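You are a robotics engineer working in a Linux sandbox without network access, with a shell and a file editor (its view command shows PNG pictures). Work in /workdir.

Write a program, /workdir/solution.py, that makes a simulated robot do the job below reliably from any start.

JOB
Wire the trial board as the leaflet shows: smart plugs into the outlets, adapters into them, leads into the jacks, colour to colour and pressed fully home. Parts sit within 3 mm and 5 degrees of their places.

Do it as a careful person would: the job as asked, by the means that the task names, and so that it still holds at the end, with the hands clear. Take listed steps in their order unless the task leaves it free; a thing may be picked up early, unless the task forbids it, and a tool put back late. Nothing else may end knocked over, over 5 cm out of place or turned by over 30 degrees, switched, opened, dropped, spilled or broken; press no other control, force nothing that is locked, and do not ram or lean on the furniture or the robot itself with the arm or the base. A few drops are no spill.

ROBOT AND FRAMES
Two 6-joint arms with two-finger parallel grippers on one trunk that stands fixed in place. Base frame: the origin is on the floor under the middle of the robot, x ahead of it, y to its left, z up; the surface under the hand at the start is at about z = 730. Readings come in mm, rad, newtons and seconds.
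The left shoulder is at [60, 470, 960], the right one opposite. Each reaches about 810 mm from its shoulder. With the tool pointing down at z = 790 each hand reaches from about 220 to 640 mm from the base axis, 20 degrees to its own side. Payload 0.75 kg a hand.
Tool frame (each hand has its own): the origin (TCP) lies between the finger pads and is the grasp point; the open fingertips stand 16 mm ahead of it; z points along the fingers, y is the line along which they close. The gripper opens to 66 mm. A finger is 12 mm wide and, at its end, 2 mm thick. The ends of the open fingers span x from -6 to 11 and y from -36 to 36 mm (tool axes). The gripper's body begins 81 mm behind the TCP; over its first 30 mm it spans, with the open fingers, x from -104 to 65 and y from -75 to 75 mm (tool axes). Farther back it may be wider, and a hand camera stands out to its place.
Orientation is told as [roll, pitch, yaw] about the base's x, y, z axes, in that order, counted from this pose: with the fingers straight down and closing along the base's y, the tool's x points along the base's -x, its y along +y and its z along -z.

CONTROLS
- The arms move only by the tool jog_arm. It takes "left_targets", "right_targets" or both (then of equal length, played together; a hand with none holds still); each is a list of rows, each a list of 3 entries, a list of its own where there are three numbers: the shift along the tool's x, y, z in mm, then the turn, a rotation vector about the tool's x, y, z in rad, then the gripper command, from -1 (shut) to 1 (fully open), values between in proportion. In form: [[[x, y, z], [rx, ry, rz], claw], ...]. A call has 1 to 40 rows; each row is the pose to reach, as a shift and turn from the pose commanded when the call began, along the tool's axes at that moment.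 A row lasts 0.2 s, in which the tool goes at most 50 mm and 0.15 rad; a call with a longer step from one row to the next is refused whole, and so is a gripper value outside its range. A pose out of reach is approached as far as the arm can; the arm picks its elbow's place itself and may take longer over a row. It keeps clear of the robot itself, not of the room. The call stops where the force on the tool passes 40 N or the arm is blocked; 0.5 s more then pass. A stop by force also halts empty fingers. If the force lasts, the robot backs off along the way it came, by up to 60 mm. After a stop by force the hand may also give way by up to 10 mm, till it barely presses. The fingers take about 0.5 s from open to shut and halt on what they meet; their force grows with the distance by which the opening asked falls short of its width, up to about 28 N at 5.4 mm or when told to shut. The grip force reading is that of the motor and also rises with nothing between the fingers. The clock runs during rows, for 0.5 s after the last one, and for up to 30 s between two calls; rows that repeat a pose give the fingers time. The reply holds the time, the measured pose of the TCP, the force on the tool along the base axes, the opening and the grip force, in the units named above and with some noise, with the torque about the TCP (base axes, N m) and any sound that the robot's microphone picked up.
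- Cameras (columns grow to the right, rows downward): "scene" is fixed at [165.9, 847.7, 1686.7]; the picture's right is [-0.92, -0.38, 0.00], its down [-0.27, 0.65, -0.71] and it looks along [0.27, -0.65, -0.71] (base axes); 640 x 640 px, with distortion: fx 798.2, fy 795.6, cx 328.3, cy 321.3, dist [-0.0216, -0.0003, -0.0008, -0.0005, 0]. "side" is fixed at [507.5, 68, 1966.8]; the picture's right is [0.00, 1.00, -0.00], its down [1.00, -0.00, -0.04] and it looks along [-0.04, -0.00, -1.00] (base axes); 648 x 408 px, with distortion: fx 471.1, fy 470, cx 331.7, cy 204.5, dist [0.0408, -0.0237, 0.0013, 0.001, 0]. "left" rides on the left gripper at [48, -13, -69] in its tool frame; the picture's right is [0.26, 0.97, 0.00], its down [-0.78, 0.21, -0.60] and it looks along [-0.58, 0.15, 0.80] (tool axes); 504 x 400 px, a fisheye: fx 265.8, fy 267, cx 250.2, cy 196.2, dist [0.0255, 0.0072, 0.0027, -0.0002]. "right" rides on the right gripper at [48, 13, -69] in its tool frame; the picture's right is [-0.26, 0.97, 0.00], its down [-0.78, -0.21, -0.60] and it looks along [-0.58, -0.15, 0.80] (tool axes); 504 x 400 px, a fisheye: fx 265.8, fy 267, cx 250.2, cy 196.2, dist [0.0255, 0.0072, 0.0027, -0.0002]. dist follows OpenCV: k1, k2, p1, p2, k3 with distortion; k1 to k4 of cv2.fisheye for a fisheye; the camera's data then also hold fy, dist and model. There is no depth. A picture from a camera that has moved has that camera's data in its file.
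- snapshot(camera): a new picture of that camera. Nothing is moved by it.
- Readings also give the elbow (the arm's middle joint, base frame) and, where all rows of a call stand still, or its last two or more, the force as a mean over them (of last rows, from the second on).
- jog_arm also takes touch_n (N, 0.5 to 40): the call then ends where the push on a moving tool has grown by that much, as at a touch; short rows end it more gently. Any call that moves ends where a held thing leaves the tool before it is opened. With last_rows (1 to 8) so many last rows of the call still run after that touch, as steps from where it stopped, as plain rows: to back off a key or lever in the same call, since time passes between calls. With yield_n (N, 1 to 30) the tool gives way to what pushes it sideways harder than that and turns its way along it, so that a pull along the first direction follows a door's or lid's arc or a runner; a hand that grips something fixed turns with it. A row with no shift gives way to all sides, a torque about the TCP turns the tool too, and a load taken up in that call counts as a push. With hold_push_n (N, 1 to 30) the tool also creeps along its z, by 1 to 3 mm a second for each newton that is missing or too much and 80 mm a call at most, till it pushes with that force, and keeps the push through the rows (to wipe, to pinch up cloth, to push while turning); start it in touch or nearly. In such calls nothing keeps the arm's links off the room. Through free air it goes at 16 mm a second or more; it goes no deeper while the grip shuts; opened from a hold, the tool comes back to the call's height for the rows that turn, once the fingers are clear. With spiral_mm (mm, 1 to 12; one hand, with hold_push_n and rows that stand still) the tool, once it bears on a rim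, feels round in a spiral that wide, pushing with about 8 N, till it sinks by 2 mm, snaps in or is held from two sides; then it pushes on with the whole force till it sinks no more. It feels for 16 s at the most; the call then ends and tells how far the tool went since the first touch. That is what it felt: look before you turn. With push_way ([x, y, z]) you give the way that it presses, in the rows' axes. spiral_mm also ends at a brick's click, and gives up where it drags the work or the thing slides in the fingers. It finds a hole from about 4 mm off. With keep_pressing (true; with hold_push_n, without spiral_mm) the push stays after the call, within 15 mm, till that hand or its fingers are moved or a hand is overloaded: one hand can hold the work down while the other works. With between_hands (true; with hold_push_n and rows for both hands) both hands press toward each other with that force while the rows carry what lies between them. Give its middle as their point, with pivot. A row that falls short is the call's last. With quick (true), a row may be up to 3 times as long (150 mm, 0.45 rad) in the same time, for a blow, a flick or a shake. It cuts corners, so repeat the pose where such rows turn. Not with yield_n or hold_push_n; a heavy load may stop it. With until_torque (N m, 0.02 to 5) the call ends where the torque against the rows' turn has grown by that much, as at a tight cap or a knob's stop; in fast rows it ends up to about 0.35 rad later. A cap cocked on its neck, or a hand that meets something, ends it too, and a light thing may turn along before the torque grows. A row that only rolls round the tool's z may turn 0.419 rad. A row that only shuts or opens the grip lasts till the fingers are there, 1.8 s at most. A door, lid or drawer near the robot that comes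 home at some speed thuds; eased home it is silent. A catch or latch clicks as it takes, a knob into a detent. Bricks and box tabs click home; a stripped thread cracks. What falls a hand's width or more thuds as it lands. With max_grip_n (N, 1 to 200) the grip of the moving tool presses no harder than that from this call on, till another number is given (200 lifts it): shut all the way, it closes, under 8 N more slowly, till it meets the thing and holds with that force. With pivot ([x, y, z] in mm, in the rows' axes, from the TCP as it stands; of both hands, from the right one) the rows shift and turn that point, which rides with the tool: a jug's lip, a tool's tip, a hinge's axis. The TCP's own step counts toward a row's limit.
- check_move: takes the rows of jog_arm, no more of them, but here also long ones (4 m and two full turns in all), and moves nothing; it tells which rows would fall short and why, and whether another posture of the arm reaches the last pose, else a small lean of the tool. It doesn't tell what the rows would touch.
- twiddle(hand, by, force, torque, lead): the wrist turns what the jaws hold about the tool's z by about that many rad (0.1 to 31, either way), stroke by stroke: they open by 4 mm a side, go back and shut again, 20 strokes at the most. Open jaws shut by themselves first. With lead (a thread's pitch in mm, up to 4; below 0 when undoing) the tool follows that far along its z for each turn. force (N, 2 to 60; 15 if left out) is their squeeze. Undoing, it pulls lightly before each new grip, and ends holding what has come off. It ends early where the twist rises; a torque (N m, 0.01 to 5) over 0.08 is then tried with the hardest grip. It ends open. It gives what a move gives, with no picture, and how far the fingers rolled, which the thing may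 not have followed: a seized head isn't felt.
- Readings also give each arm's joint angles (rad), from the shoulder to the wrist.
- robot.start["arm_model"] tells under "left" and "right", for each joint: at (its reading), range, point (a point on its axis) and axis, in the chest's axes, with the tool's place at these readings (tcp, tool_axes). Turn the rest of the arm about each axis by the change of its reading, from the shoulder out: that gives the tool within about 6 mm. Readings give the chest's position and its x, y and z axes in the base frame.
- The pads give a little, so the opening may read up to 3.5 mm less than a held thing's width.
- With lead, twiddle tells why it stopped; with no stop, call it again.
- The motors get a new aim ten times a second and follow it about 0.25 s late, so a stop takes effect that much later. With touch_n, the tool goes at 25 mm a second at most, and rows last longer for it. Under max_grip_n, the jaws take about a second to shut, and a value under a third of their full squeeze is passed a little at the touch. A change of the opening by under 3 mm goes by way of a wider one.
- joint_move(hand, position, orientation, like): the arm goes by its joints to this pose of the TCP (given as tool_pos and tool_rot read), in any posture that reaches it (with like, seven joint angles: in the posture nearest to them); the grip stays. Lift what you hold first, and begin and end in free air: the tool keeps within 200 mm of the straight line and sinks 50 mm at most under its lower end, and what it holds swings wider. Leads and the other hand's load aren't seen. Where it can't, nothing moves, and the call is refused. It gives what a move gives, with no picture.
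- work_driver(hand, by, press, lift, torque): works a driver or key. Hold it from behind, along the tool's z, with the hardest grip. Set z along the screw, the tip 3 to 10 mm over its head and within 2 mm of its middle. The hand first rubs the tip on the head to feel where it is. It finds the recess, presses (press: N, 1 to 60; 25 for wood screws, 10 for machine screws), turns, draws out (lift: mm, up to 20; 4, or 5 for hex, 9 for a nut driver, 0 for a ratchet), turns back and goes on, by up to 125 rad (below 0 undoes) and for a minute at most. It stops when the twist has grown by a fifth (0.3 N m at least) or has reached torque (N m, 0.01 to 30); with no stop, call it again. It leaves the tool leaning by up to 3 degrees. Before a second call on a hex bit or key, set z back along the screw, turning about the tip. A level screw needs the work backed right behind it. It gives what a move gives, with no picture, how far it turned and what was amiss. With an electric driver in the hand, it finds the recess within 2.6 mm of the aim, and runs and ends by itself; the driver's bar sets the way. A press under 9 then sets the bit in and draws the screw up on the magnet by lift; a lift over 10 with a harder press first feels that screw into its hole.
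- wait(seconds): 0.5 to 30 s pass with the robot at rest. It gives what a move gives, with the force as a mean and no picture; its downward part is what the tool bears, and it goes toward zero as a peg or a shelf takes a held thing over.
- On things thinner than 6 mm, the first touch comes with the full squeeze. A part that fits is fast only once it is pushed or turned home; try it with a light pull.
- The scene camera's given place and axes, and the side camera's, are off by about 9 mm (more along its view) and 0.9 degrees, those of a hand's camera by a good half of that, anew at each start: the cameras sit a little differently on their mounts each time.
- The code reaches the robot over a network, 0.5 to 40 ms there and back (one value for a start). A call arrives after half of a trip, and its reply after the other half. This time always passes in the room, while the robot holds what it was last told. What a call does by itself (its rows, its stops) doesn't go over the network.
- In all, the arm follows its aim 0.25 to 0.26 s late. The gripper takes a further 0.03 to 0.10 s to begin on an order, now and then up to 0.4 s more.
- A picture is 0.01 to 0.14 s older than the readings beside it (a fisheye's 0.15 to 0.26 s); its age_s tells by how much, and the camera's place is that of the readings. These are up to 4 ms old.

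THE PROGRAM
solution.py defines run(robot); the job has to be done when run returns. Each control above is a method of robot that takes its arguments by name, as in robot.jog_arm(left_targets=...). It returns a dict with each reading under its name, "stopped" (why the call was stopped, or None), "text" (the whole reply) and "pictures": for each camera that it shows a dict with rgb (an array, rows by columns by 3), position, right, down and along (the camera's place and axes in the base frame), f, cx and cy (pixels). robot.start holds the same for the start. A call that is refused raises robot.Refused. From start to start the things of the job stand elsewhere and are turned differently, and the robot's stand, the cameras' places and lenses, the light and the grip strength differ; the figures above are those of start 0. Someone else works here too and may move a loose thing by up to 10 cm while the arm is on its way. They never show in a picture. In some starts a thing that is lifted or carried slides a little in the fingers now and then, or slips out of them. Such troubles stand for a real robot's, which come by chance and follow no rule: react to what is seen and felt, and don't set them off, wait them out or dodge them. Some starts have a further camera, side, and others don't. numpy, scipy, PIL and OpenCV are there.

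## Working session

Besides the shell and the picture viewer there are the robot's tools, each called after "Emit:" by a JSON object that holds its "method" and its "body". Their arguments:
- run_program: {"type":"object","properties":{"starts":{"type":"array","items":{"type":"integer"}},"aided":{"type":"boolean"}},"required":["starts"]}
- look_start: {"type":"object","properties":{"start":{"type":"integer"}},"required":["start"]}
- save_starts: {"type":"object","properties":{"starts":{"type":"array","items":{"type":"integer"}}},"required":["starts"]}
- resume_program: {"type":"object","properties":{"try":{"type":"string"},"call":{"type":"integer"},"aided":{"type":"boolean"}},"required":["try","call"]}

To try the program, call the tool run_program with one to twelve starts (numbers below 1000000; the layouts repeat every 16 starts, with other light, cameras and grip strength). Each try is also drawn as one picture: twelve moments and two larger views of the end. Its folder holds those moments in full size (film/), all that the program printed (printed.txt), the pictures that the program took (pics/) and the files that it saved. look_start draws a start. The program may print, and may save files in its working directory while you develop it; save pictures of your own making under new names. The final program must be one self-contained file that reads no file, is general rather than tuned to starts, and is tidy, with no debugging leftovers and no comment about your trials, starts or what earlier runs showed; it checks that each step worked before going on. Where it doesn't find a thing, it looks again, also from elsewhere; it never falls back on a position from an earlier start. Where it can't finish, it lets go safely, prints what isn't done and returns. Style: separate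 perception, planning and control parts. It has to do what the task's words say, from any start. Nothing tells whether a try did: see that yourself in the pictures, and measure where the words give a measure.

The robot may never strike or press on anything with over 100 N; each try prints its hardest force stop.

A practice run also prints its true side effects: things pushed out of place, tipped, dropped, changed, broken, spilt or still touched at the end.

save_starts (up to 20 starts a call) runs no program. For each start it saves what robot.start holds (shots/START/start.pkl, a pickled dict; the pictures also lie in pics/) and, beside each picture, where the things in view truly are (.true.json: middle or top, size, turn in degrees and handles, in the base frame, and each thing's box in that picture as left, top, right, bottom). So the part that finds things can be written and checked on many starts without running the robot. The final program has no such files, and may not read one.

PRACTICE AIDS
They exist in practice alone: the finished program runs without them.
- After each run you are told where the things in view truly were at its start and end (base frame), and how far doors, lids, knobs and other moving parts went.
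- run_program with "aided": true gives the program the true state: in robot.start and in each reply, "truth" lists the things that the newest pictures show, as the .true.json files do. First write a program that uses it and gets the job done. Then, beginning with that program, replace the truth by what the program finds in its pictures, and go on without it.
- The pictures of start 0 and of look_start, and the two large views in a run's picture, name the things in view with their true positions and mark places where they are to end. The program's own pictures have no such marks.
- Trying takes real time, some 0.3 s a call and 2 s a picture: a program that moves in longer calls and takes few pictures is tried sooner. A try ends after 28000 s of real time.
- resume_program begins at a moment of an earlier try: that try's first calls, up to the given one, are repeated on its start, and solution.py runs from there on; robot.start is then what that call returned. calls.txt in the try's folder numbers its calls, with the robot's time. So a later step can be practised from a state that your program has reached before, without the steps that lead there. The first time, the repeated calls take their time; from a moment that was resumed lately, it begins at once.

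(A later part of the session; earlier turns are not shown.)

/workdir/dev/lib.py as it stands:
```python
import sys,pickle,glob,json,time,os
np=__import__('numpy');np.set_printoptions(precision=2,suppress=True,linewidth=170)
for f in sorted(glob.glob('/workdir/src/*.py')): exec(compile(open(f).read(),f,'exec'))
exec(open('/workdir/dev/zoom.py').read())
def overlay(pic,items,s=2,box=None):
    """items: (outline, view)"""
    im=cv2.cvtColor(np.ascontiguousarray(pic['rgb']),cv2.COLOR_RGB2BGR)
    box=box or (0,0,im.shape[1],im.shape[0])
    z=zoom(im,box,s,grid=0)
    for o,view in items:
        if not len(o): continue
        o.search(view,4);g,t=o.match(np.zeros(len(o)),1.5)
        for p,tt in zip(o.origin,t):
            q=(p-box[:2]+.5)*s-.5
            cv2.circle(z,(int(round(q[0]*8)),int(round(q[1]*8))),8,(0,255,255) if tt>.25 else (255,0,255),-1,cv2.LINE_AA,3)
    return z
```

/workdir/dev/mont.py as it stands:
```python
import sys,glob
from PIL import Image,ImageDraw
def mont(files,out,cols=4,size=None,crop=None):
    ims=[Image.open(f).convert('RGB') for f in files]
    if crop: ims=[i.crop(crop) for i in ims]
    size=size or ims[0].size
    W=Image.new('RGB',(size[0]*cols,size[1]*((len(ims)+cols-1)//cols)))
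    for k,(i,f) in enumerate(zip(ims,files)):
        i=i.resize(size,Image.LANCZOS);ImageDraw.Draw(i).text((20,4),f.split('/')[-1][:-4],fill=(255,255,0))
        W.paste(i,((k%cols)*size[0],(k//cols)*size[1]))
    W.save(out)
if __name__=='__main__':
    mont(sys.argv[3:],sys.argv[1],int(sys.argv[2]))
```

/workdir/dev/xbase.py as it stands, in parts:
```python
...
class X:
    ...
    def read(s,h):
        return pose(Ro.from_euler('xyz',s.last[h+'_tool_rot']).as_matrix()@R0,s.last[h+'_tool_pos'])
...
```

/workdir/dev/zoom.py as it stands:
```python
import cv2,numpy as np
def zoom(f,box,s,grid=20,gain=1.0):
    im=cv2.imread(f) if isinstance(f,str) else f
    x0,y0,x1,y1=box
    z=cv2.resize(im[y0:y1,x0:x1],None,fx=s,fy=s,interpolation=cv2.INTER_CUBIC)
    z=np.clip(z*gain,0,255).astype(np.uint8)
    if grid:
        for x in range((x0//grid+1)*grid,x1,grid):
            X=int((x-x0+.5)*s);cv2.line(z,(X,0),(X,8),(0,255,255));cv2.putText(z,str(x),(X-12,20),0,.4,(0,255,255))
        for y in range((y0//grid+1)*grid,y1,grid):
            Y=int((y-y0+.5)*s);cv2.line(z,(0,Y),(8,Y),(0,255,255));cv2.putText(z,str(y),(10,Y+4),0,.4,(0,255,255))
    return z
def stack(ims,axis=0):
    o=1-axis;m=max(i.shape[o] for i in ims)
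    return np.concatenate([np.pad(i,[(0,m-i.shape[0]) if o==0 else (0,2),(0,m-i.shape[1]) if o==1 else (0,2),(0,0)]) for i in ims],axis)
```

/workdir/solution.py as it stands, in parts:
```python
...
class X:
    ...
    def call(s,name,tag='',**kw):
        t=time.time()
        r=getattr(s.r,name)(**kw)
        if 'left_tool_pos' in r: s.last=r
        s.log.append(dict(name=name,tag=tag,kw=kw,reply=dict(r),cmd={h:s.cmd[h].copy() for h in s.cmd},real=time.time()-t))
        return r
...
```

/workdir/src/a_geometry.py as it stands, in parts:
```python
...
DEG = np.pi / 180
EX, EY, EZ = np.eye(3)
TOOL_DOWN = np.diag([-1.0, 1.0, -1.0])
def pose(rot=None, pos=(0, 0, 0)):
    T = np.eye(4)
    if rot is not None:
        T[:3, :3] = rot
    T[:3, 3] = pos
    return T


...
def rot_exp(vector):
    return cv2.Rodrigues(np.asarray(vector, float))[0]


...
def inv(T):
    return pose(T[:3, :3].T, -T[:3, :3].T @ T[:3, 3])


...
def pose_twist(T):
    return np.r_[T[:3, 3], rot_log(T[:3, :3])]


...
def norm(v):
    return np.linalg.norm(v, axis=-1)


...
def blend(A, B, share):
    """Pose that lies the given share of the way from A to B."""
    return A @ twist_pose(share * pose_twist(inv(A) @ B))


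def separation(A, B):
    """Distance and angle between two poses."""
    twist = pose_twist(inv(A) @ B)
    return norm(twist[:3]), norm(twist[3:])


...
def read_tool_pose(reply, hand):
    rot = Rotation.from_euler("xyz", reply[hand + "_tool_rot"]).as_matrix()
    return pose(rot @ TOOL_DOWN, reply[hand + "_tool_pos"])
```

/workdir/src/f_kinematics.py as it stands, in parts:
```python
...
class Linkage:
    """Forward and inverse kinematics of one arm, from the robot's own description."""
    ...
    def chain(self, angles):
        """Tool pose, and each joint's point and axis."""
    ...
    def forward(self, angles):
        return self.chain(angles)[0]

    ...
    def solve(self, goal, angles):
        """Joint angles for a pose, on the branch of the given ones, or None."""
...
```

```bash
cd /workdir && cat > dev/t2.py <<'EOF'
exec(open('dev/lib.py').read())
L=pickle.load(open(sys.argv[1]+'/log.pkl','rb'))
h='left';k=Linkage(L['start'],h);q0=None;n=0
for e in L['log'][1:]:
    r=e['reply']
    q=np.array(r[h+'_joint angles'])[k.joints];T=read_tool_pose(r,h)
    q2=k.solve(T,q);qc=k.solve(e['cmd'][h],q)
    if q0 is None or e['tag']=='jm':q0=qc
    n+=1
    if e['tag']=='ramp' and n%2: continue
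    if e['tag']=='pre':continue
    print(f"{e['tag']:5} {r['t']:5.1f}",'c',np.round((qc-q0)*1000).astype(int),'q',np.round((q2-q0)*1000,1),'p',T[:3,3],'F',r[h+'_force'],r[h+'_moment'] if e['tag']=='press' else '')
EOF
python3 dev/t2.py runs/004_start0 | sed 's/  */ /g'
```

```text
jm 5.1 c [0 0 0 0 0 0] q [ 343.3 566.7 -473.3 -412. -328.5 565.7] p [475.6 106. 851.6] F [-11.5, 11.4, 1.3] 
ramp 5.8 c [ 348 571 -490 -412 -325 574] q [ 344.9 576.8 -480.9 -412. -325.5 571.5] p [475.6 104.9 848.4] F [-8.2, 10.5, 1.7] 
ramp 7.2 c [ 352 583 -480 -404 -317 582] q [ 348.8 591.2 -480.3 -399.6 -315.5 577.7] p [470.5 105.5 839.3] F [-4.2, 5.8, 2.3] 
ramp 8.7 c [ 356 595 -470 -396 -309 590] q [ 352.4 602.8 -473.6 -394.6 -307.7 583.8] p [465.4 107.7 830.4] F [-1.9, 1.4, 3.2] 
ramp 10.1 c [ 360 607 -460 -388 -301 598] q [ 356.5 613.1 -458.6 -386.3 -300.7 592.4] p [458. 111.4 819.8] F [-2.0, 3.6, 2.3] 
ramp 11.5 c [ 356 595 -470 -396 -309 590] q [ 356.2 613.9 -459.4 -390.1 -306.2 591.1] p [459.2 110.7 819.9] F [-4.7, 4.2, 0.3] 
ramp 12.9 c [ 352 583 -480 -404 -317 582] q [ 352.1 613.6 -464. -400.2 -315.6 586.3] p [463.9 110.3 822.2] F [-5.1, 4.0, -3.6] 
ramp 14.4 c [ 348 571 -490 -412 -325 574] q [ 347.9 613.2 -480.1 -404.7 -321.6 569.9] p [470.1 107.3 827.7] F [-3.1, 3.8, -6.1] 
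ramp 15.9 c [ 344 559 -500 -420 -333 566] q [ 345.8 607.4 -486.3 -418.4 -325.7 567.3] p [474.8 106.4 833.7] F [-1.9, 1.5, -7.3] 
ramp 17.4 c [ 340 547 -510 -428 -341 558] q [ 342. 596.1 -498.1 -426.3 -334.3 559.7] p [481.4 103.3 844.4] F [1.3, -1.5, -6.0] 
ramp 18.8 c [ 336 535 -520 -436 -349 550] q [ 338.3 584.3 -508.5 -432.6 -341.7 552.1] p [487.2 100.7 855. ] F [-2.2, 1.2, -6.5] 
ramp 20.2 c [ 332 523 -530 -444 -357 542] q [ 334.2 570.9 -515.2 -439.6 -356.1 543. ] p [493.1 98. 865.9] F [0.3, -0.5, -5.3] 
ramp 21.6 c [ 336 535 -520 -436 -349 550] q [ 333.3 569.9 -516.1 -435.3 -347.4 548.6] p [492.4 99.3 866.1] F [4.5, -3.5, -1.8] 
ramp 23.1 c [ 340 547 -510 -428 -341 558] q [ 337.8 569.1 -510.1 -431.6 -343.7 558.2] p [488.8 99. 864.1] F [7.6, -6.9, 1.1] 
ramp 24.6 c [ 344 559 -500 -420 -333 566] q [ 341.2 569.3 -495.3 -419.1 -334.6 565.2] p [482.2 101.5 858. ] F [-1.3, 1.6, 2.0] 
ramp 26.0 c [ 348 571 -490 -412 -325 574] q [ 343.9 572.3 -486.7 -411.2 -330.9 568. ] p [477.9 102.6 852.9] F [2.0, -1.3, 4.7] 
ramp 27.4 c [ 352 583 -480 -404 -317 582] q [ 348.6 586.1 -477.4 -401.2 -320.8 577.2] p [471. 105. 841.4] F [0.3, -1.0, 3.5] 
wait 30.0 c [ 352 583 -480 -404 -317 582] q [ 349.8 589.3 -477.1 -403.8 -319.5 580.9] p [470.5 105.3 839.7] F [-1.5, 2.4, 3.1] 
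wait 32.5 c [ 352 583 -480 -404 -317 582] q [ 349.5 590.3 -477.6 -402.1 -318.6 578.8] p [470.3 105.4 839.2] F [-1.6, 2.3, 3.3] 
wait 35.0 c [ 352 583 -480 -404 -317 582] q [ 349.9 590.5 -475.5 -402.9 -320.6 580.3] p [470. 105.5 838.5] F [-1.8, 2.2, 2.4] 
wait 37.5 c [ 352 583 -480 -404 -317 582] q [ 350.6 591.5 -475.7 -404.5 -319.3 582.2] p [469.8 105.6 838.1] F [-2.0, 2.5, 2.4] 
wait 42.1 c [ 346 565 -495 -416 -329 570] q [ 361.4 619.5 -451.9 -388. -299.9 604.3] p [454.3 112.1 814.5] F [0.4, 0.5, 3.1] 
wait 46.7 c [ 346 565 -495 -416 -329 570] q [ 376.1 664.2 -408.3 -343.4 -276.2 623.4] p [426.1 124.5 777.2] F [1.3, -0.7, 2.6] 
wait 51.4 c [ 346 565 -495 -416 -329 570] q [ 391.9 693.1 -372.7 -306.1 -259. 668.4] p [401.7 133.6 753.1] F [9.3, -5.0, 9.7] 
 53.1 c [ 668 424 -211 -635 -334 1052] q [ 731.4 637.1 -253.1 -336.3 -196.6 996.5] p [260.9 84.5 756.7] F [4.2, -10.6, -7.5] 
 53.8 c [ 668 610 -183 -771 -498 1245] q [ 738.3 636.6 -240.8 -339.2 -221.2 1017.5] p [257.9 82.9 753.7] F [3.6, -9.3, -0.4] 
press 54.5 c [ 668 633 -185 -788 -513 1268] q [ 738.4 636.4 -238.7 -340.1 -223.5 1016.8] p [257.8 83.2 753.3] F [4.5, -9.9, -1.0] [0.26, 0.13, 0.11]
press 55.2 c [ 668 648 -187 -798 -521 1281] q [ 738.5 636.1 -237.6 -340.2 -224.2 1017.1] p [257.7 83.4 753.2] F [3.4, -7.6, -0.6] [0.24, 0.11, 0.07]
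press 56.0 c [ 668 662 -190 -809 -530 1295] q [ 738.7 636.3 -237.4 -340.3 -224.4 1017.4] p [257.6 83.4 753.1] F [4.0, -8.3, 0.3] [0.21, 0.1, 0.12]
press 56.7 c [ 668 677 -192 -820 -538 1309] q [ 739. 637.1 -238.7 -340.2 -221.9 1017.6] p [257.5 83.5 753.1] F [2.8, -6.5, -1.2] [0.2, 0.1, 0.11]
press 57.4 c [ 668 692 -196 -830 -546 1322] q [ 739.1 636.8 -237.6 -340.4 -222.6 1018. ] p [257.4 83.7 753. ] F [1.7, -5.8, -0.1] [0.21, 0.1, 0.08]
press 58.1 c [ 668 707 -199 -841 -554 1336] q [ 739.2 636.5 -237. -340.4 -222.9 1018.2] p [257.3 83.8 753. ] F [2.0, -6.0, -1.0] [0.18, 0.12, 0.12]
press 58.8 c [ 668 722 -203 -852 -561 1350] q [ 739.8 637.4 -237.6 -340.4 -223.1 1018.8] p [257.1 83.6 752.7] F [1.9, -6.1, -0.3] [0.26, 0.09, 0.09]
press 59.5 c [ 668 737 -207 -863 -568 1363] q [ 740. 637.6 -237.5 -340.4 -223.3 1019.1] p [257. 83.6 752.6] F [1.6, -5.8, 0.1] [0.22, 0.08, 0.11]
press 60.2 c [ 668 752 -212 -874 -575 1377] q [ 739.9 637.4 -237. -340.4 -223.6 1019.1] p [257. 83.7 752.6] F [2.3, -6.2, -1.0] [0.2, 0.09, 0.09]
press 60.9 c [ 668 768 -217 -884 -582 1390] q [ 740. 637.3 -236.4 -340.5 -224.1 1019.4] p [256.9 83.8 752.5] F [2.8, -4.5, -1.2] [0.21, 0.08, 0.12]
press 61.7 c [ 668 783 -223 -895 -588 1404] q [ 740. 637.1 -235.9 -340.6 -224.3 1019.5] p [256.9 83.9 752.5] F [2.2, -4.3, -0.3] [0.2, 0.11, 0.12]
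press 62.4 c [ 668 799 -229 -906 -594 1417] q [ 740.2 637. -235.7 -340.6 -224.3 1019.7] p [256.8 83.9 752.5] F [1.4, -4.2, -0.8] [0.19, 0.12, 0.07]
press 63.1 c [ 668 815 -235 -917 -600 1430] q [ 740.1 637. -235.3 -340.7 -224.8 1019.8] p [256.8 84. 752.4] F [-0.1, -4.0, 0.0] [0.17, 0.09, 0.08]
press 63.8 c [ 668 831 -242 -927 -606 1443] q [ 740.1 637. -235.3 -340.7 -224.8 1019.8] p [256.8 84. 752.4] F [1.6, -3.8, -0.3] [0.19, 0.08, 0.08]
press 64.5 c [ 668 847 -249 -938 -611 1456] q [ 740.3 636.4 -234.1 -341.2 -225.8 1018.6] p [256.7 84.1 752.4] F [2.4, -4.6, -0.5] [0.18, 0.07, 0.09]
wait 66.0 c [ 668 847 -249 -938 -611 1456] q [ 740.4 635.4 -232.9 -341.3 -226. 1018.8] p [256.6 84.3 752.6] F [0.4, -3.8, -0.7] 
zero 66.9 c [ 668 847 -249 -938 -611 1456] q [ 740.4 635.4 -232.9 -341.3 -226. 1018.8] p [256.6 84.3 752.6] F [0.8, -3.8, 0.5] 
up 67.6 c [ 668 847 -249 -938 -611 1456] q [ 740.4 635.4 -232.9 -341.3 -226. 1018.8] p [256.6 84.3 752.6] F [1.3, -1.7, -0.4] 
jm 68.8 c [0 0 0 0 0 0] q [ 2.2 -258.9 60. 225.5 168.3 -283.2] p [336. 65.6 779. ] F [5.2, -13.9, -6.7] 
touch 70.4 c [ 0 -305 67 217 162 -278] q [ 2.5 -258.8 64.8 200.6 145.5 -252.7] p [337.7 62.3 779. ] F [-0.6, 1.0, -0.6] 
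zero 71.3 c [ 0 -305 67 217 162 -278] q [ 1.7 -259.2 65.7 203.1 144.6 -255. ] p [337.6 62.6 778.8] F [3.2, -7.7, -1.6] 
hold 74.8 c [ 0 -305 67 217 162 -278] q [ 3.7 -190.1 66.4 130.9 93.7 -165.9] p [338. 63.1 748.8] F [-10.2, 11.4, 16.8] 
zero 75.8 c [ 0 -305 67 217 162 -278] q [ 3.7 -190.1 66.4 130.9 93.7 -165.9] p [338. 63.1 748.8] F [-9.2, 12.0, 16.4] 
up 77.3 c [ 0 -305 67 217 162 -278] q [ 128.2 -423.3 141.1 276.2 286.8 -242.4] p [278.9 63.5 833.8] F [3.9, -12.5, -6.0] 
```

```bash
cd /workdir && python3 -c "
import pickle
L=pickle.load(open('runs/004_start0/log.pkl','rb'))
seen=set()
for e in L['log']:
    r=e['reply']
    ex=[l for l in r['text'].split('\n') if not l.startswith(('t:','left_','right_','chest','left joints'))]
    key=(e['tag'],str(ex)[:60])
    if key in seen: continue
    seen.add(key);print(e['tag'],r['t'],r['stopped'],ex,round(e['real'],2),[k for k in r if not k.startswith(('left_','right_','chest')) and k not in('t','text','stopped','pictures')])
"
```

```text
 3.8 None [] 3.53 ["left joints allow a turn about the tool's z of"]
jm 5.1 None [] 1.46 []
ramp 5.8 None [] 1.75 ["left joints allow a turn about the tool's z of"]
wait 30.0 None [] 2.43 []
pre 38.6 None [] 1.23 ["left joints allow a turn about the tool's z of"]
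 53.8 None ["left hand out of reach, approached as far as the arm can: row 1 (row 1: the arm would meet the robot's body; short by 16.0 mm and 0.0 rad)"] 1.77 ['left hand out of reach, approached as far as the arm can', "left joints allow a turn about the tool's z of"]
press 54.5 None ["left hand out of reach, approached as far as the arm can: row 1 (row 1: the arm would meet the robot's body; short by 10.0 mm and 0.0 rad)"] 0.88 ['left hand out of reach, approached as far as the arm can', "left joints allow a turn about the tool's z of"]
zero 66.9 None [] 1.14 ["left joints allow a turn about the tool's z of"]
up 67.6 None ["left hand out of reach, approached as far as the arm can: row 1 (row 1: the arm would meet the robot's body; short by 30.0 mm and 0.0 rad)"] 0.82 ['left hand out of reach, approached as far as the arm can', "left joints allow a turn about the tool's z of"]
touch 70.4 stopped in row 6 (left hand): the force on the tool changed by as much as was asked; the commanded pose now lies on the row's line, as far along as the tool got ["stopped in row 6 (left hand): the force on the tool changed by as much as was asked; the commanded pose now lies on the row's line, as far along as the tool got"] 1.72 ["left joints allow a turn about the tool's z of", 'stopped in row 6 (left hand)']
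hold 74.8 None [] 3.57 ["left joints allow a turn about the tool's z of"]
up 77.3 None [] 2.49 ["left joints allow a turn about the tool's z of"]
```

```bash
cd /workdir && cat > src/k_arm.py <<'EOF'
# =============================================================================
# Control: one soft arm, in the coordinates of its own readings
# =============================================================================

class Trouble(Exception):
    """A step did not work out; the caller decides whether to try again."""


class Arm:
    """Moves the read pose of one hand to goals.

    Friction makes every joint trail its command by an amount that depends on the way it last went.
    The commands lead by that amount, which is learnt anew from every move.
    """

    ROW_SHIFT, ROW_TURN = 45.0, 0.14
    STILL = 0.0004

    def __init__(self, robot, hand):
        self.robot, self.hand = robot, hand
        self.linkage = Linkage(robot.start, hand)
        self.claw = 1.0
        self.learnt = np.zeros((2, 6))
        self.take(robot.start)
        self.command = self.linkage.forward(self.angles + self.lead(self.angles).mean(0))

    def take(self, reply):
        hand = self.hand
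        self.pose = read_tool_pose(reply, hand)
        self.all_angles = list(reply[hand + "_joint angles"])
        self.angles = self.angles_at(self.pose, np.array(self.all_angles)[self.linkage.joints])
        self.force = np.array(reply.get(hand + "_mean force", reply[hand + "_force"]), float)
        self.gap = reply[hand + "_finger_gap"]
        self.text = reply["text"]

    def angles_at(self, T, near):
        angles = self.linkage.solve(T, near)
        return np.array(near, float) if angles is None else angles

    def usual_lead(self, angles):
        """Command minus reading of each joint while it goes down (row 0) and up (row 1)."""
        wrist = self.linkage.chain(angles)[1][4]
        stretch = norm((wrist - self.linkage.shoulder)[:2]) / 500
        return np.array([[-0.002, -0.046 * stretch, -0.014, -0.003, -0.004, -0.003],
                         [0.002, -0.006 * stretch, 0.004, 0.003, 0.004, 0.003]])

    def lead(self, angles):
        return self.usual_lead(angles) + self.learnt

    def rebase(self):
        """Makes the commanded pose known again; the hand has to be in free air."""
        goal = self.linkage.forward(self.angles + self.lead(self.angles).mean(0))
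        orientation = Rotation.from_matrix(goal[:3, :3] @ TOOL_DOWN).as_euler("xyz")
        try:
            self.take(self.robot.joint_move(hand=self.hand, position=goal[:3, 3].tolist(),
                                            orientation=orientation.tolist(), like=self.all_angles))
            self.command = goal
        except self.robot.Refused:
            pass

    def send(self, commands, **options):
        """Plays commanded poses; returns False where the robot stopped or fell short."""
        rows, last = [], self.command
        for command in commands:
            distance, angle = separation(last, command)
            count = int(max(distance / self.ROW_SHIFT, angle / self.ROW_TURN)) + 1
            rows += [blend(last, command, (i + 1) / count) for i in range(count)]
            last = command
        for first in range(0, len(rows), 40):
            batch = rows[first:first + 40]
            twists = [pose_twist(inv(self.command) @ row) for row in batch]
            targets = [[t[:3].tolist(), t[3:].tolist(), self.claw] for t in twists]
            reply = self.robot.jog_arm(**{self.hand + "_targets": targets}, **options)
            self.take(reply)
            self.command = batch[-1]
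            if reply["stopped"] or "out of reach" in reply["text"]:
                self.command = self.linkage.forward(self.angles + self.lead(self.angles).mean(0))
                return False
        return True

    def move(self, goals, step=30.0, learn=True):
        """Goes through the goals on straight lines, 'step' mm to a row."""
        commanded = self.angles_at(self.command, self.angles)
        way = np.zeros(6, int)
        commands, angles, last = [], self.angles, self.pose
        for goal in goals:
            distance, angle = separation(last, goal)
            count = int(max(distance / step, angle / min(0.11, step / 150))) + 1
            for i in range(count):
                ahead = self.linkage.solve(blend(last, goal, (i + 1) / count), angles)
                if ahead is None:
                    raise Trouble("a pose is out of the %s arm's reach" % self.hand)
                moving = np.abs(ahead - angles) > self.STILL
                way = np.where(moving, np.sign(ahead - angles), way).astype(int)
                lead = self.lead(ahead)
                commanded = np.where(moving, ahead + np.where(way > 0, lead[1], lead[0]), commanded)
                angles = np.where(moving, ahead, angles)
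                commands.append(self.linkage.forward(commanded))
            last = goal
        if not self.send(commands + commands[-1:]):
            raise Trouble("the %s arm was stopped" % self.hand)
        if learn:
            surprise = commanded - self.angles - self.usual_lead(self.angles)
            self.learnt = np.where([way < 0, way > 0], np.clip(surprise, -0.03, 0.03), self.learnt)

    def settle(self, goal, within=1.0, tries=4):
        """Repeats a short move until the reading is at the goal."""
        for _ in range(tries):
            distance, angle = separation(self.pose, goal)
            if distance < within and angle < within * DEG:
                break
            self.move([goal])

    def grip(self, claw, **options):
        self.claw = float(np.clip(claw, -1, 1))
        self.send([self.command] * 2, **options)


EOF
cat > dev/rec.py <<'EOF'
import pickle as _pickle, time as _time
class Recorder:
    def __init__(s,robot):
        s._r=robot;s.start=robot.start;s.Refused=robot.Refused;s.log=[];s.tag='';s.probe=lambda:None
    def __getattr__(s,name):
        f=getattr(s._r,name)
        def g(**kw):
            r=f(**kw);s.log.append(dict(name=name,tag=s.tag,kw=kw,reply=dict(r)));return r
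        return g
    def note(s,**kw): s.log.append(dict(name='note',tag=s.tag,**kw))
    def save(s): _pickle.dump(dict(start=dict(s.start),log=s.log),open('log.pkl','wb'))
def toolT(p,pitch=0,yaw=0,roll=0):
    return pose(rot_exp(EZ*yaw*DEG)@rot_exp(-EY*pitch*DEG)@rot_exp(EX*roll*DEG)@TOOL_DOWN,p)
EOF
cat > dev/e3.py <<'EOF'
def run(robot):
    np.set_printoptions(precision=1,suppress=True,linewidth=170)
    robot=Recorder(robot)
    try:
        A={h:Arm(robot,h) for h in('left','right')}
        def go(h,T,snap=True,settle=False):
            a=A[h];q0=a.angles.copy()
            try: a.move([T])
            except Trouble as e: print(e,a.text[-200:]);a.rebase();return
            robot.note(hand=h,cmd=a.command,read=a.pose,goal=T,q0=q0,q=a.angles)
            s=f'{h[0]} {T[:3,3]} err {a.pose[:3,3]-T[:3,3]} {separation(a.pose,T)[1]/DEG:.1f}'
            if settle:
                for i in range(3):
                    q0=a.angles.copy();a.move([T]);s+=f' {a.pose[:3,3]-T[:3,3]}'
                    robot.note(hand=h,cmd=a.command,read=a.pose,goal=T,q0=q0,q=a.angles)
            print(s)
            if snap: robot.snapshot(camera=h)
        for h in A: A[h].rebase()
        go('left',toolT([330,520,980]),False);go('right',toolT([330,-400,950],-20))
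        for c in (0,1): A['right'].grip(c);robot.snapshot(camera='right')
        robot.snapshot(camera='scene');robot.snapshot(camera='side')
        for i,v in enumerate([([420,-100,960],0,0),([400,-130,850],0,0),([450,-130,815],15,0),([450,-30,830],25,0),([480,20,850],45,0),([480,-60,860],5,50),([500,-150,880],-10,90),([450,-220,840],20,40),([400,-20,870],0,-30),([520,-60,900],25,0,15),([380,-100,880],-15,0,-15),([470,-200,980],20,20)]):
            go('right',toolT(*v),settle=i in(2,3))
        go('right',toolT([330,-400,950],0),False)
        go('left',toolT([330,300,950],-20))
        for i,v in enumerate([([400,100,960],0,0),([470,100,850],0,0),([480,90,830],20,0),([480,30,830],20,0),([480,-30,860],42,0),([420,150,850],10,-50),([400,30,860],-10,-90),([520,120,900],20,30),([420,0,900],20,0,-20),([560,60,870],45,-20),([400,260,830],0,0),([400,260,820],0,-120),([600,250,860],30,0)]):
            go('left',toolT(*v),settle=i in(2,4))
    finally:
        robot.save()
EOF
cat src/a_geometry.py src/f_kinematics.py src/k_arm.py dev/rec.py dev/e3.py > solution.py
```

```text
(no output)
```

Emit:
{"method": "run_program", "body": {"starts": [11,9,5,14], "aided": true}}

```text
start 11: the program ran to its end; ended at 90 s after 76 calls; force stops 0; side effects: none; picture: runs/005_start11/film.png
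truly, at the start (base frame, mm): green smart plug middle [640.0, -360.0, 762.0], turned -73.0 degrees; red smart plug middle [661.0, -427.0, 762.0], turned -73.0 degrees; blue smart plug middle [620.0, -293.0, 762.0], turned -73.0 degrees; green adapter middle [613.0, 403.0, 760.0], turned -75.0 degrees; red adapter middle [636.0, 321.0, 760.0], turned -75.0 degrees; blue adapter middle [659.0, 239.0, 760.0], turned -75.0 degrees; green barrel plug middle [340.0, 328.0, 736.0], turned -75.0 degrees; red barrel plug middle [363.0, 246.0, 736.0], turned -75.0 degrees; blue barrel plug middle [386.0, 164.0, 736.0], turned -75.0 degrees
truly, at the end (base frame, mm): green smart plug middle [640.0, -360.0, 762.0], turned -73.0 degrees; red smart plug middle [661.0, -427.0, 762.0], turned -73.0 degrees; blue smart plug middle [620.0, -293.0, 762.0], turned -73.0 degrees; green adapter middle [613.0, 403.0, 760.0], turned -75.0 degrees; red adapter middle [636.0, 321.0, 760.0], turned -75.0 degrees; blue adapter middle [659.0, 239.0, 760.0], turned -75.0 degrees; green barrel plug middle [340.0, 328.0, 736.0], turned -75.0 degrees; red barrel plug middle [363.0, 246.0, 736.0], turned -75.0 degrees; blue barrel plug middle [386.0, 164.0, 736.0], turned -75.0 degrees; adapter holder middle [648.0, 325.0, 740.0], turned -75.0 degrees; blue adapter lead middle [515.0, 199.0, 735.0]; red adapter lead middle [493.0, 281.0, 735.0]; green adapter lead middle [470.0, 363.0, 735.0]; smart plug holder middle [645.0, -358.0, 740.0], turned -73.0 degrees
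l [330. 520. 980.] err [-1.8  1.2 -0.3] 0.1
r [ 330. -400.  950.] err [-0.8 -0.5  0.9] 0.2
r [ 420. -100.  960.] err [ 0.2  0.5 -1.7] 0.4
r [ 400. -130.  850.] err [-0.8 -0.2 -1.2] 0.3
r [ 450. -130.  815.] err [0.6 0.6 4.5] 0.3 [-0.7 -0.4 -2.6] [-0.5 -0.4 -2.2] [ 0.2 -0.2 -0.5]
r [450. -30. 830.] err [-0.6 -0.1 -1.2] 0.4 [ 0.1 -0.4 -0.2] [1.2 0.5 2.6] [-1.4  1.2  0. ]
r [480.  20. 850.] err [-1.7  0.  -2.6] 0.5
r [480. -60. 860.] err [ 1.9 -0.8  0. ] 0.3
r [ 500. -150.  880.] err [1.7 0.6 2.2] 0.7
r [ 450. -220.  840.] err [-0.1 -0.3 -2.5] 0.6
r [400. -20. 870.] err [ 0.7 -3.3 -0.5] 0.8
r [520. -60. 900.] err [-2.   0.8  0.9] 0.1
r [ 380. -100.  880.] err [1.7 1.  1.6] 0.3
r [ 470. -200.  980.] err [1.  0.6 0.5] 0.3
r [ 330. -400.  950.] err [1.4 1.  0.9] 0.7
l [330. 300. 950.] err [-0.3 -2.2  0.8] 0.3
l [400. 100. 960.] err [-0.3  0.8 -1.4] 0.7
l [470. 100. 850.] err [-0.3 -0.3  0.2] 0.2
l [480.  90. 830.] err [-0.1 -1.7 -1.5] 0.6 [ 0.9  0.2 -1.2] [-0.4 -0.1  0.1] [-0.2  1.1  0.4]
l [480.  30. 830.] err [-1.2  1.6 -0.2] 0.4
l [480. -30. 860.] err [-0.2 -1.1 -1.4] 0.6 [-0.2  0.2  2.5] [0.3 0.7 3.2] [-1.6  2.7 -6.6]
l [420. 150. 850.] err [ 5.1 -3.9  5.9] 1.9
l [400.  30. 860.] err [ 1.   1.3 -0.7] 0.5
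l [520. 120. 900.] err [-0.9 -0.9  0.2] 0.5
l [420.   0. 900.] err [-0.2  1.1 -1.3] 0.5
l [560.  60. 870.] err [ 0.3  1.9 -2.1] 0.4
l [400. 260. 830.] err [ 1.1 -1.6 -0.3] 0.7
l [400. 260. 820.] err [ 1.  -0.6  0.7] 0.3
l [600. 250. 860.] err [-0.1  1.4  0.3] 0.6

start 9: the program ran to its end; ended at 89 s after 76 calls; force stops 0; side effects: none; picture: runs/005_start9/film.png
truly, at the start (base frame, mm): green smart plug middle [446.0, -362.0, 762.0], turned -59.0 degrees; red smart plug middle [482.0, -422.0, 762.0], turned -59.0 degrees; blue smart plug middle [410.0, -302.0, 762.0], turned -59.0 degrees; green adapter middle [647.0, 259.0, 760.0], turned -94.0 degrees; red adapter middle [641.0, 175.0, 760.0], turned -94.0 degrees; blue adapter middle [636.0, 90.0, 760.0], turned -94.0 degrees; green barrel plug middle [364.0, 278.0, 736.0], turned -94.0 degrees; red barrel plug middle [359.0, 193.0, 736.0], turned -94.0 degrees; blue barrel plug middle [353.0, 108.0, 736.0], turned -94.0 degrees; red adapter lead middle [493.0, 184.0, 735.0]; blue adapter lead middle [512.0, 149.0, 737.0]; green adapter lead middle [498.0, 269.0, 735.0]; smart plug holder middle [450.0, -359.0, 740.0], turned -59.0 degrees; adapter holder middle [654.0, 174.0, 740.0], turned -94.0 degrees
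truly, at the end (base frame, mm): green smart plug middle [446.0, -362.0, 762.0], turned -59.0 degrees; red smart plug middle [482.0, -422.0, 762.0], turned -59.0 degrees; blue smart plug middle [410.0, -302.0, 762.0], turned -59.0 degrees; green adapter middle [647.0, 259.0, 760.0], turned -94.0 degrees; red adapter middle [641.0, 175.0, 760.0], turned -94.0 degrees; blue adapter middle [636.0, 90.0, 760.0], turned -94.0 degrees; green barrel plug middle [364.0, 278.0, 736.0], turned -94.0 degrees; red barrel plug middle [359.0, 193.0, 736.0], turned -94.0 degrees; blue barrel plug middle [353.0, 108.0, 736.0], turned -94.0 degrees; adapter holder middle [654.0, 174.0, 740.0], turned -94.0 degrees; green adapter lead middle [498.0, 269.0, 735.0]; red adapter lead middle [493.0, 184.0, 735.0]; blue adapter lead middle [512.0, 149.0, 737.0]; smart plug holder middle [450.0, -359.0, 740.0], turned -59.0 degrees
l [330. 520. 980.] err [ 0.1 -0.4  1.3] 0.3
r [ 330. -400.  950.] err [-1.5 -0.1 -0.3] 0.2
r [ 420. -100.  960.] err [ 0.1 -0.4 -2.7] 0.5
r [ 400. -130.  850.] err [1.7 0.2 0.7] 0.3
r [ 450. -130.  815.] err [-1.9  0.4  1.2] 0.3 [-0.2 -0.8 -1.7] [0.8 0.  0.5] [1.1 0.7 1.3]
r [450. -30. 830.] err [-0.5 -0.4 -2.2] 0.4 [0.2 1.  2.4] [-1.1 -1.5 -2. ] [ 0.   1.1 -0.2]
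r [480.  20. 850.] err [-1.2 -0.5 -0.4] 0.4
r [480. -60. 860.] err [ 0.6 -0.5 -0.2] 0.4
r [ 500. -150.  880.] err [-0.5 -2.6  1.1] 0.8
r [ 450. -220.  840.] err [-0.1 -0.8 -1.3] 0.3
r [400. -20. 870.] err [ 1.7  0.5 -0.1] 0.4
r [520. -60. 900.] err [-0.5  1.3 -0.9] 0.4
r [ 380. -100.  880.] err [-0.5  1.3  0.1] 0.3
r [ 470. -200.  980.] err [-0.8 -1.5  0.6] 0.6
r [ 330. -400.  950.] err [1.4 1.9 1. ] 0.3
l [330. 300. 950.] err [-0.4  0.8  0.5] 0.2
l [400. 100. 960.] err [-0.5  0.2 -2.2] 0.2
l [470. 100. 850.] err [ 0.7 -0.6 -1. ] 0.1
l [480.  90. 830.] err [-0.6  1.4 -2.9] 0.2 [-0.1  0.5  0.1] [0.1 0.4 0.6] [-0.4 -0.6  0.4]
l [480.  30. 830.] err [-0.5  0.7 -0.6] 0.2
l [480. -30. 860.] err [0.3 0.3 0.5] 0.2 [0.2 0.1 0.6] [-0.5 -0.1 -1.3] [-0.4 -0.2 -0.9]
l [420. 150. 850.] err [ 1.8 -0.8 -0.3] 0.3
l [400.  30. 860.] err [-0.1  0.3 -0.7] 0.3
l [520. 120. 900.] err [-0.4 -0.1  0.6] 0.6
l [420.   0. 900.] err [-0.2  0.8 -1.1] 0.5
l [560.  60. 870.] err [-0.8 -1.6 -0.4] 0.4
l [400. 260. 830.] err [0.  0.8 0.1] 0.2
l [400. 260. 820.] err [ 1.6  1.  -0.4] 0.7
l [600. 250. 860.] err [-2.1  0.4 -0.3] 0.4

start 5: the program ran to its end; ended at 89 s after 76 calls; force stops 0; side effects: none; picture: runs/005_start5/film.png
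truly, at the start (base frame, mm): green smart plug middle [406.0, -350.0, 762.0], turned -82.0 degrees; red smart plug middle [416.0, -420.0, 762.0], turned -82.0 degrees; blue smart plug middle [397.0, -281.0, 762.0], turned -82.0 degrees; green adapter middle [662.0, 344.0, 760.0], turned -94.0 degrees; red adapter middle [656.0, 259.0, 760.0], turned -94.0 degrees; blue adapter middle [650.0, 174.0, 760.0], turned -94.0 degrees; green barrel plug middle [379.0, 363.0, 736.0], turned -94.0 degrees; red barrel plug middle [373.0, 278.0, 736.0], turned -94.0 degrees; blue barrel plug middle [368.0, 193.0, 736.0], turned -94.0 degrees; smart plug holder middle [411.0, -350.0, 740.0], turned -82.0 degrees; blue adapter lead middle [502.0, 184.0, 735.0]
truly, at the end (base frame, mm): green smart plug middle [406.0, -350.0, 762.0], turned -82.0 degrees; red smart plug middle [416.0, -420.0, 762.0], turned -82.0 degrees; blue smart plug middle [397.0, -281.0, 762.0], turned -82.0 degrees; green adapter middle [662.0, 344.0, 760.0], turned -94.0 degrees; red adapter middle [656.0, 259.0, 760.0], turned -94.0 degrees; blue adapter middle [650.0, 174.0, 760.0], turned -94.0 degrees; green barrel plug middle [379.0, 363.0, 736.0], turned -94.0 degrees; red barrel plug middle [373.0, 278.0, 736.0], turned -94.0 degrees; blue barrel plug middle [368.0, 193.0, 736.0], turned -94.0 degrees; adapter holder middle [668.0, 258.0, 740.0], turned -94.0 degrees; red adapter lead middle [507.0, 269.0, 735.0]; blue adapter lead middle [502.0, 184.0, 735.0]; green adapter lead middle [513.0, 353.0, 735.0]; smart plug holder middle [411.0, -350.0, 740.0], turned -82.0 degrees
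l [330. 520. 980.] err [-1.6  0.7 -1.2] 0.4
r [ 330. -400.  950.] err [-1.2 -0.6  0. ] 0.1
r [ 420. -100.  960.] err [-0.9 -1.3 -2.8] 0.6
r [ 400. -130.  850.] err [0.2 1.7 0.3] 0.3
r [ 450. -130.  815.] err [-0.7 -0.1  0.2] 0.4 [ 0.3 -0.2 -0.6] [1.4 1.  3. ] [0.3 0.8 0.8]
r [450. -30. 830.] err [-0.8 -1.  -3.3] 0.4 [-0.2  0.4 -0.8] [0.9 0.  2.1] [-0.9 -0.2 -1.9]
r [480.  20. 850.] err [ 0.3 -0.4 -0.9] 0.5
r [480. -60. 860.] err [-0.4  0.1 -0.2] 0.4
r [ 500. -150.  880.] err [ 0.6 -0.8  0.3] 0.4
r [ 450. -220.  840.] err [-4.3 -2.4 -2.4] 1.2
r [400. -20. 870.] err [0.7 2.8 1.2] 0.9
r [520. -60. 900.] err [-0.5  0.   0.8] 0.5
r [ 380. -100.  880.] err [1.3 1.  0.1] 0.2
r [ 470. -200.  980.] err [-0.3  0.4  0.9] 0.4
r [ 330. -400.  950.] err [-0.1 -0.3  0.9] 0.2
l [330. 300. 950.] err [-0.8  0.3  1.9] 0.4
l [400. 100. 960.] err [-0.3 -0.5 -3.1] 0.3
l [470. 100. 850.] err [ 1.5 -1.1 -0.3] 0.2
l [480.  90. 830.] err [-0.4 -2.4  0.1] 0.6 [-1.2  2.3 -0.6] [0.4 2.  0.1] [-0.2 -0.2  0.8]
l [480.  30. 830.] err [-1.1  0.1 -0.5] 0.2
l [480. -30. 860.] err [-1.1 -0.5 -1.3] 0.6 [ 0.   0.1 -0.4] [ 0.7 -1.2  5.4] [-0.4  0.6 -2.3]
l [420. 150. 850.] err [0.1 0.5 0. ] 0.2
l [400.  30. 860.] err [-0.6  1.5 -2.3] 0.6
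l [520. 120. 900.] err [-1.7 -1.5 -0.9] 0.7
l [420.   0. 900.] err [1.2 1.1 0.2] 0.3
l [560.  60. 870.] err [0.4 0.4 0.1] 0.2
l [400. 260. 830.] err [ 0.1 -1.  -0.2] 0.4
l [400. 260. 820.] err [0.3 1.5 0.3] 0.6
l [600. 250. 860.] err [ 0.3 -1.8 -0.4] 0.6

start 14: the program ran to its end; ended at 89 s after 76 calls; force stops 0; side effects: none; picture: runs/005_start14/film.png
truly, at the start (base frame, mm): green smart plug middle [559.0, -352.0, 762.0], turned -123.0 degrees; red smart plug middle [521.0, -411.0, 762.0], turned -123.0 degrees; blue smart plug middle [597.0, -294.0, 762.0], turned -123.0 degrees; green adapter middle [644.0, 384.0, 760.0], turned -95.0 degrees; red adapter middle [638.0, 299.0, 760.0], turned -95.0 degrees; blue adapter middle [631.0, 215.0, 760.0], turned -95.0 degrees; green barrel plug middle [362.0, 406.0, 736.0], turned -95.0 degrees; red barrel plug middle [355.0, 322.0, 736.0], turned -95.0 degrees; blue barrel plug middle [348.0, 237.0, 736.0], turned -95.0 degrees; blue adapter lead middle [482.0, 226.0, 735.0]; red adapter lead middle [489.0, 311.0, 735.0]; green adapter lead middle [496.0, 395.0, 735.0]; adapter holder middle [650.0, 298.0, 740.0], turned -95.0 degrees; smart plug holder middle [563.0, -355.0, 740.0], turned -123.0 degrees
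truly, at the end (base frame, mm): green smart plug middle [559.0, -352.0, 762.0], turned -123.0 degrees; red smart plug middle [521.0, -411.0, 762.0], turned -123.0 degrees; blue smart plug middle [597.0, -294.0, 762.0], turned -123.0 degrees; green adapter middle [644.0, 384.0, 760.0], turned -95.0 degrees; red adapter middle [638.0, 299.0, 760.0], turned -95.0 degrees; blue adapter middle [631.0, 215.0, 760.0], turned -95.0 degrees; green barrel plug middle [362.0, 406.0, 736.0], turned -95.0 degrees; red barrel plug middle [355.0, 322.0, 736.0], turned -95.0 degrees; blue barrel plug middle [348.0, 237.0, 736.0], turned -95.0 degrees; adapter holder middle [650.0, 298.0, 740.0], turned -95.0 degrees; blue adapter lead middle [482.0, 226.0, 735.0]; red adapter lead middle [489.0, 311.0, 735.0]; green adapter lead middle [496.0, 395.0, 735.0]; smart plug holder middle [563.0, -355.0, 740.0], turned -123.0 degrees; leaflet middle [810.0, -25.0, 863.0], turned -88.0 degrees
l [330. 520. 980.] err [-0.3 -0.2 -0.1] 0.2
r [ 330. -400.  950.] err [ 0.3 -0.3  1.2] 0.3
r [ 420. -100.  960.] err [ 0.4  0.5 -1.5] 0.4
r [ 400. -130.  850.] err [ 0.1 -0.5  1.3] 0.5
r [ 450. -130.  815.] err [0.1 0.1 0.3] 0.2 [-0.6  0.  -1.1] [ 0.4 -0.7 -0.8] [-1.  -0.4 -0.3]
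r [450. -30. 830.] err [-3.9 -0.9 -1.9] 0.2 [0.6 1.3 0.3] [-0.9 -1.7 -0.7] [-1.6 -4.3 -3.2]
r [480.  20. 850.] err [ 1.4 -0.9  0.5] 0.4
r [480. -60. 860.] err [-1.3  0.  -2.4] 0.3
r [ 500. -150.  880.] err [ 0.  -1.7 -0.3] 0.6
r [ 450. -220.  840.] err [-3.  -0.5 -0.1] 0.4
r [400. -20. 870.] err [1.  2.3 0.2] 0.9
r [520. -60. 900.] err [ 0.9 -0.2  0.8] 0.3
r [ 380. -100.  880.] err [-1.5  2.8  0.6] 0.3
r [ 470. -200.  980.] err [ 0.9 -1.  -1. ] 0.3
r [ 330. -400.  950.] err [-2.3  0.5 -0.2] 0.5
l [330. 300. 950.] err [-0.4  0.2 -0.3] 0.3
l [400. 100. 960.] err [ 0.9 -1.4  0.2] 0.1
l [470. 100. 850.] err [ 0.   1.4 -1.4] 0.0
l [480.  90. 830.] err [-0.5  1.5 -2.1] 0.7 [-0.8  0.5  0.9] [ 0.4 -2.2  1.4] [ 0.5 -1.   0.9]
l [480.  30. 830.] err [ 1.2 -2.1  2.4] 0.6
l [480. -30. 860.] err [-0.2  1.1  0.3] 0.2 [ 0.3  0.5 -0.6] [-0.3 -0.5 -0.4] [-1.4  1.6 -0.6]
l [420. 150. 850.] err [ 0.4 -1.6 -0.5] 0.3
l [400.  30. 860.] err [ 1.6 -1.9 -1.3] 0.5
l [520. 120. 900.] err [-1.1 -1.2  0.3] 0.1
l [420.   0. 900.] err [ 0.1  1.9 -0.5] 0.3
l [560.  60. 870.] err [-0.3  3.1 -0.8] 0.4
l [400. 260. 830.] err [-0.2 -1.5  0.6] 0.3
l [400. 260. 820.] err [-2.   2.2 -1.8] 0.6
l [600. 250. 860.] err [ 2.4 -1.6  2. ] 0.8
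```

```bash
cd /workdir
python3 dev/mont.py v/a.png 4 $(ls runs/005_start11/pics/*right.png | sed -n 5,8p) $(ls runs/005_start11/pics/*left.png | sed -n 4,7p) $(ls runs/005_start9/pics/*right.png | sed -n 7,8p) $(ls runs/005_start14/pics/*left.png | sed -n '7p;14p')
```

```text
(no output)
```

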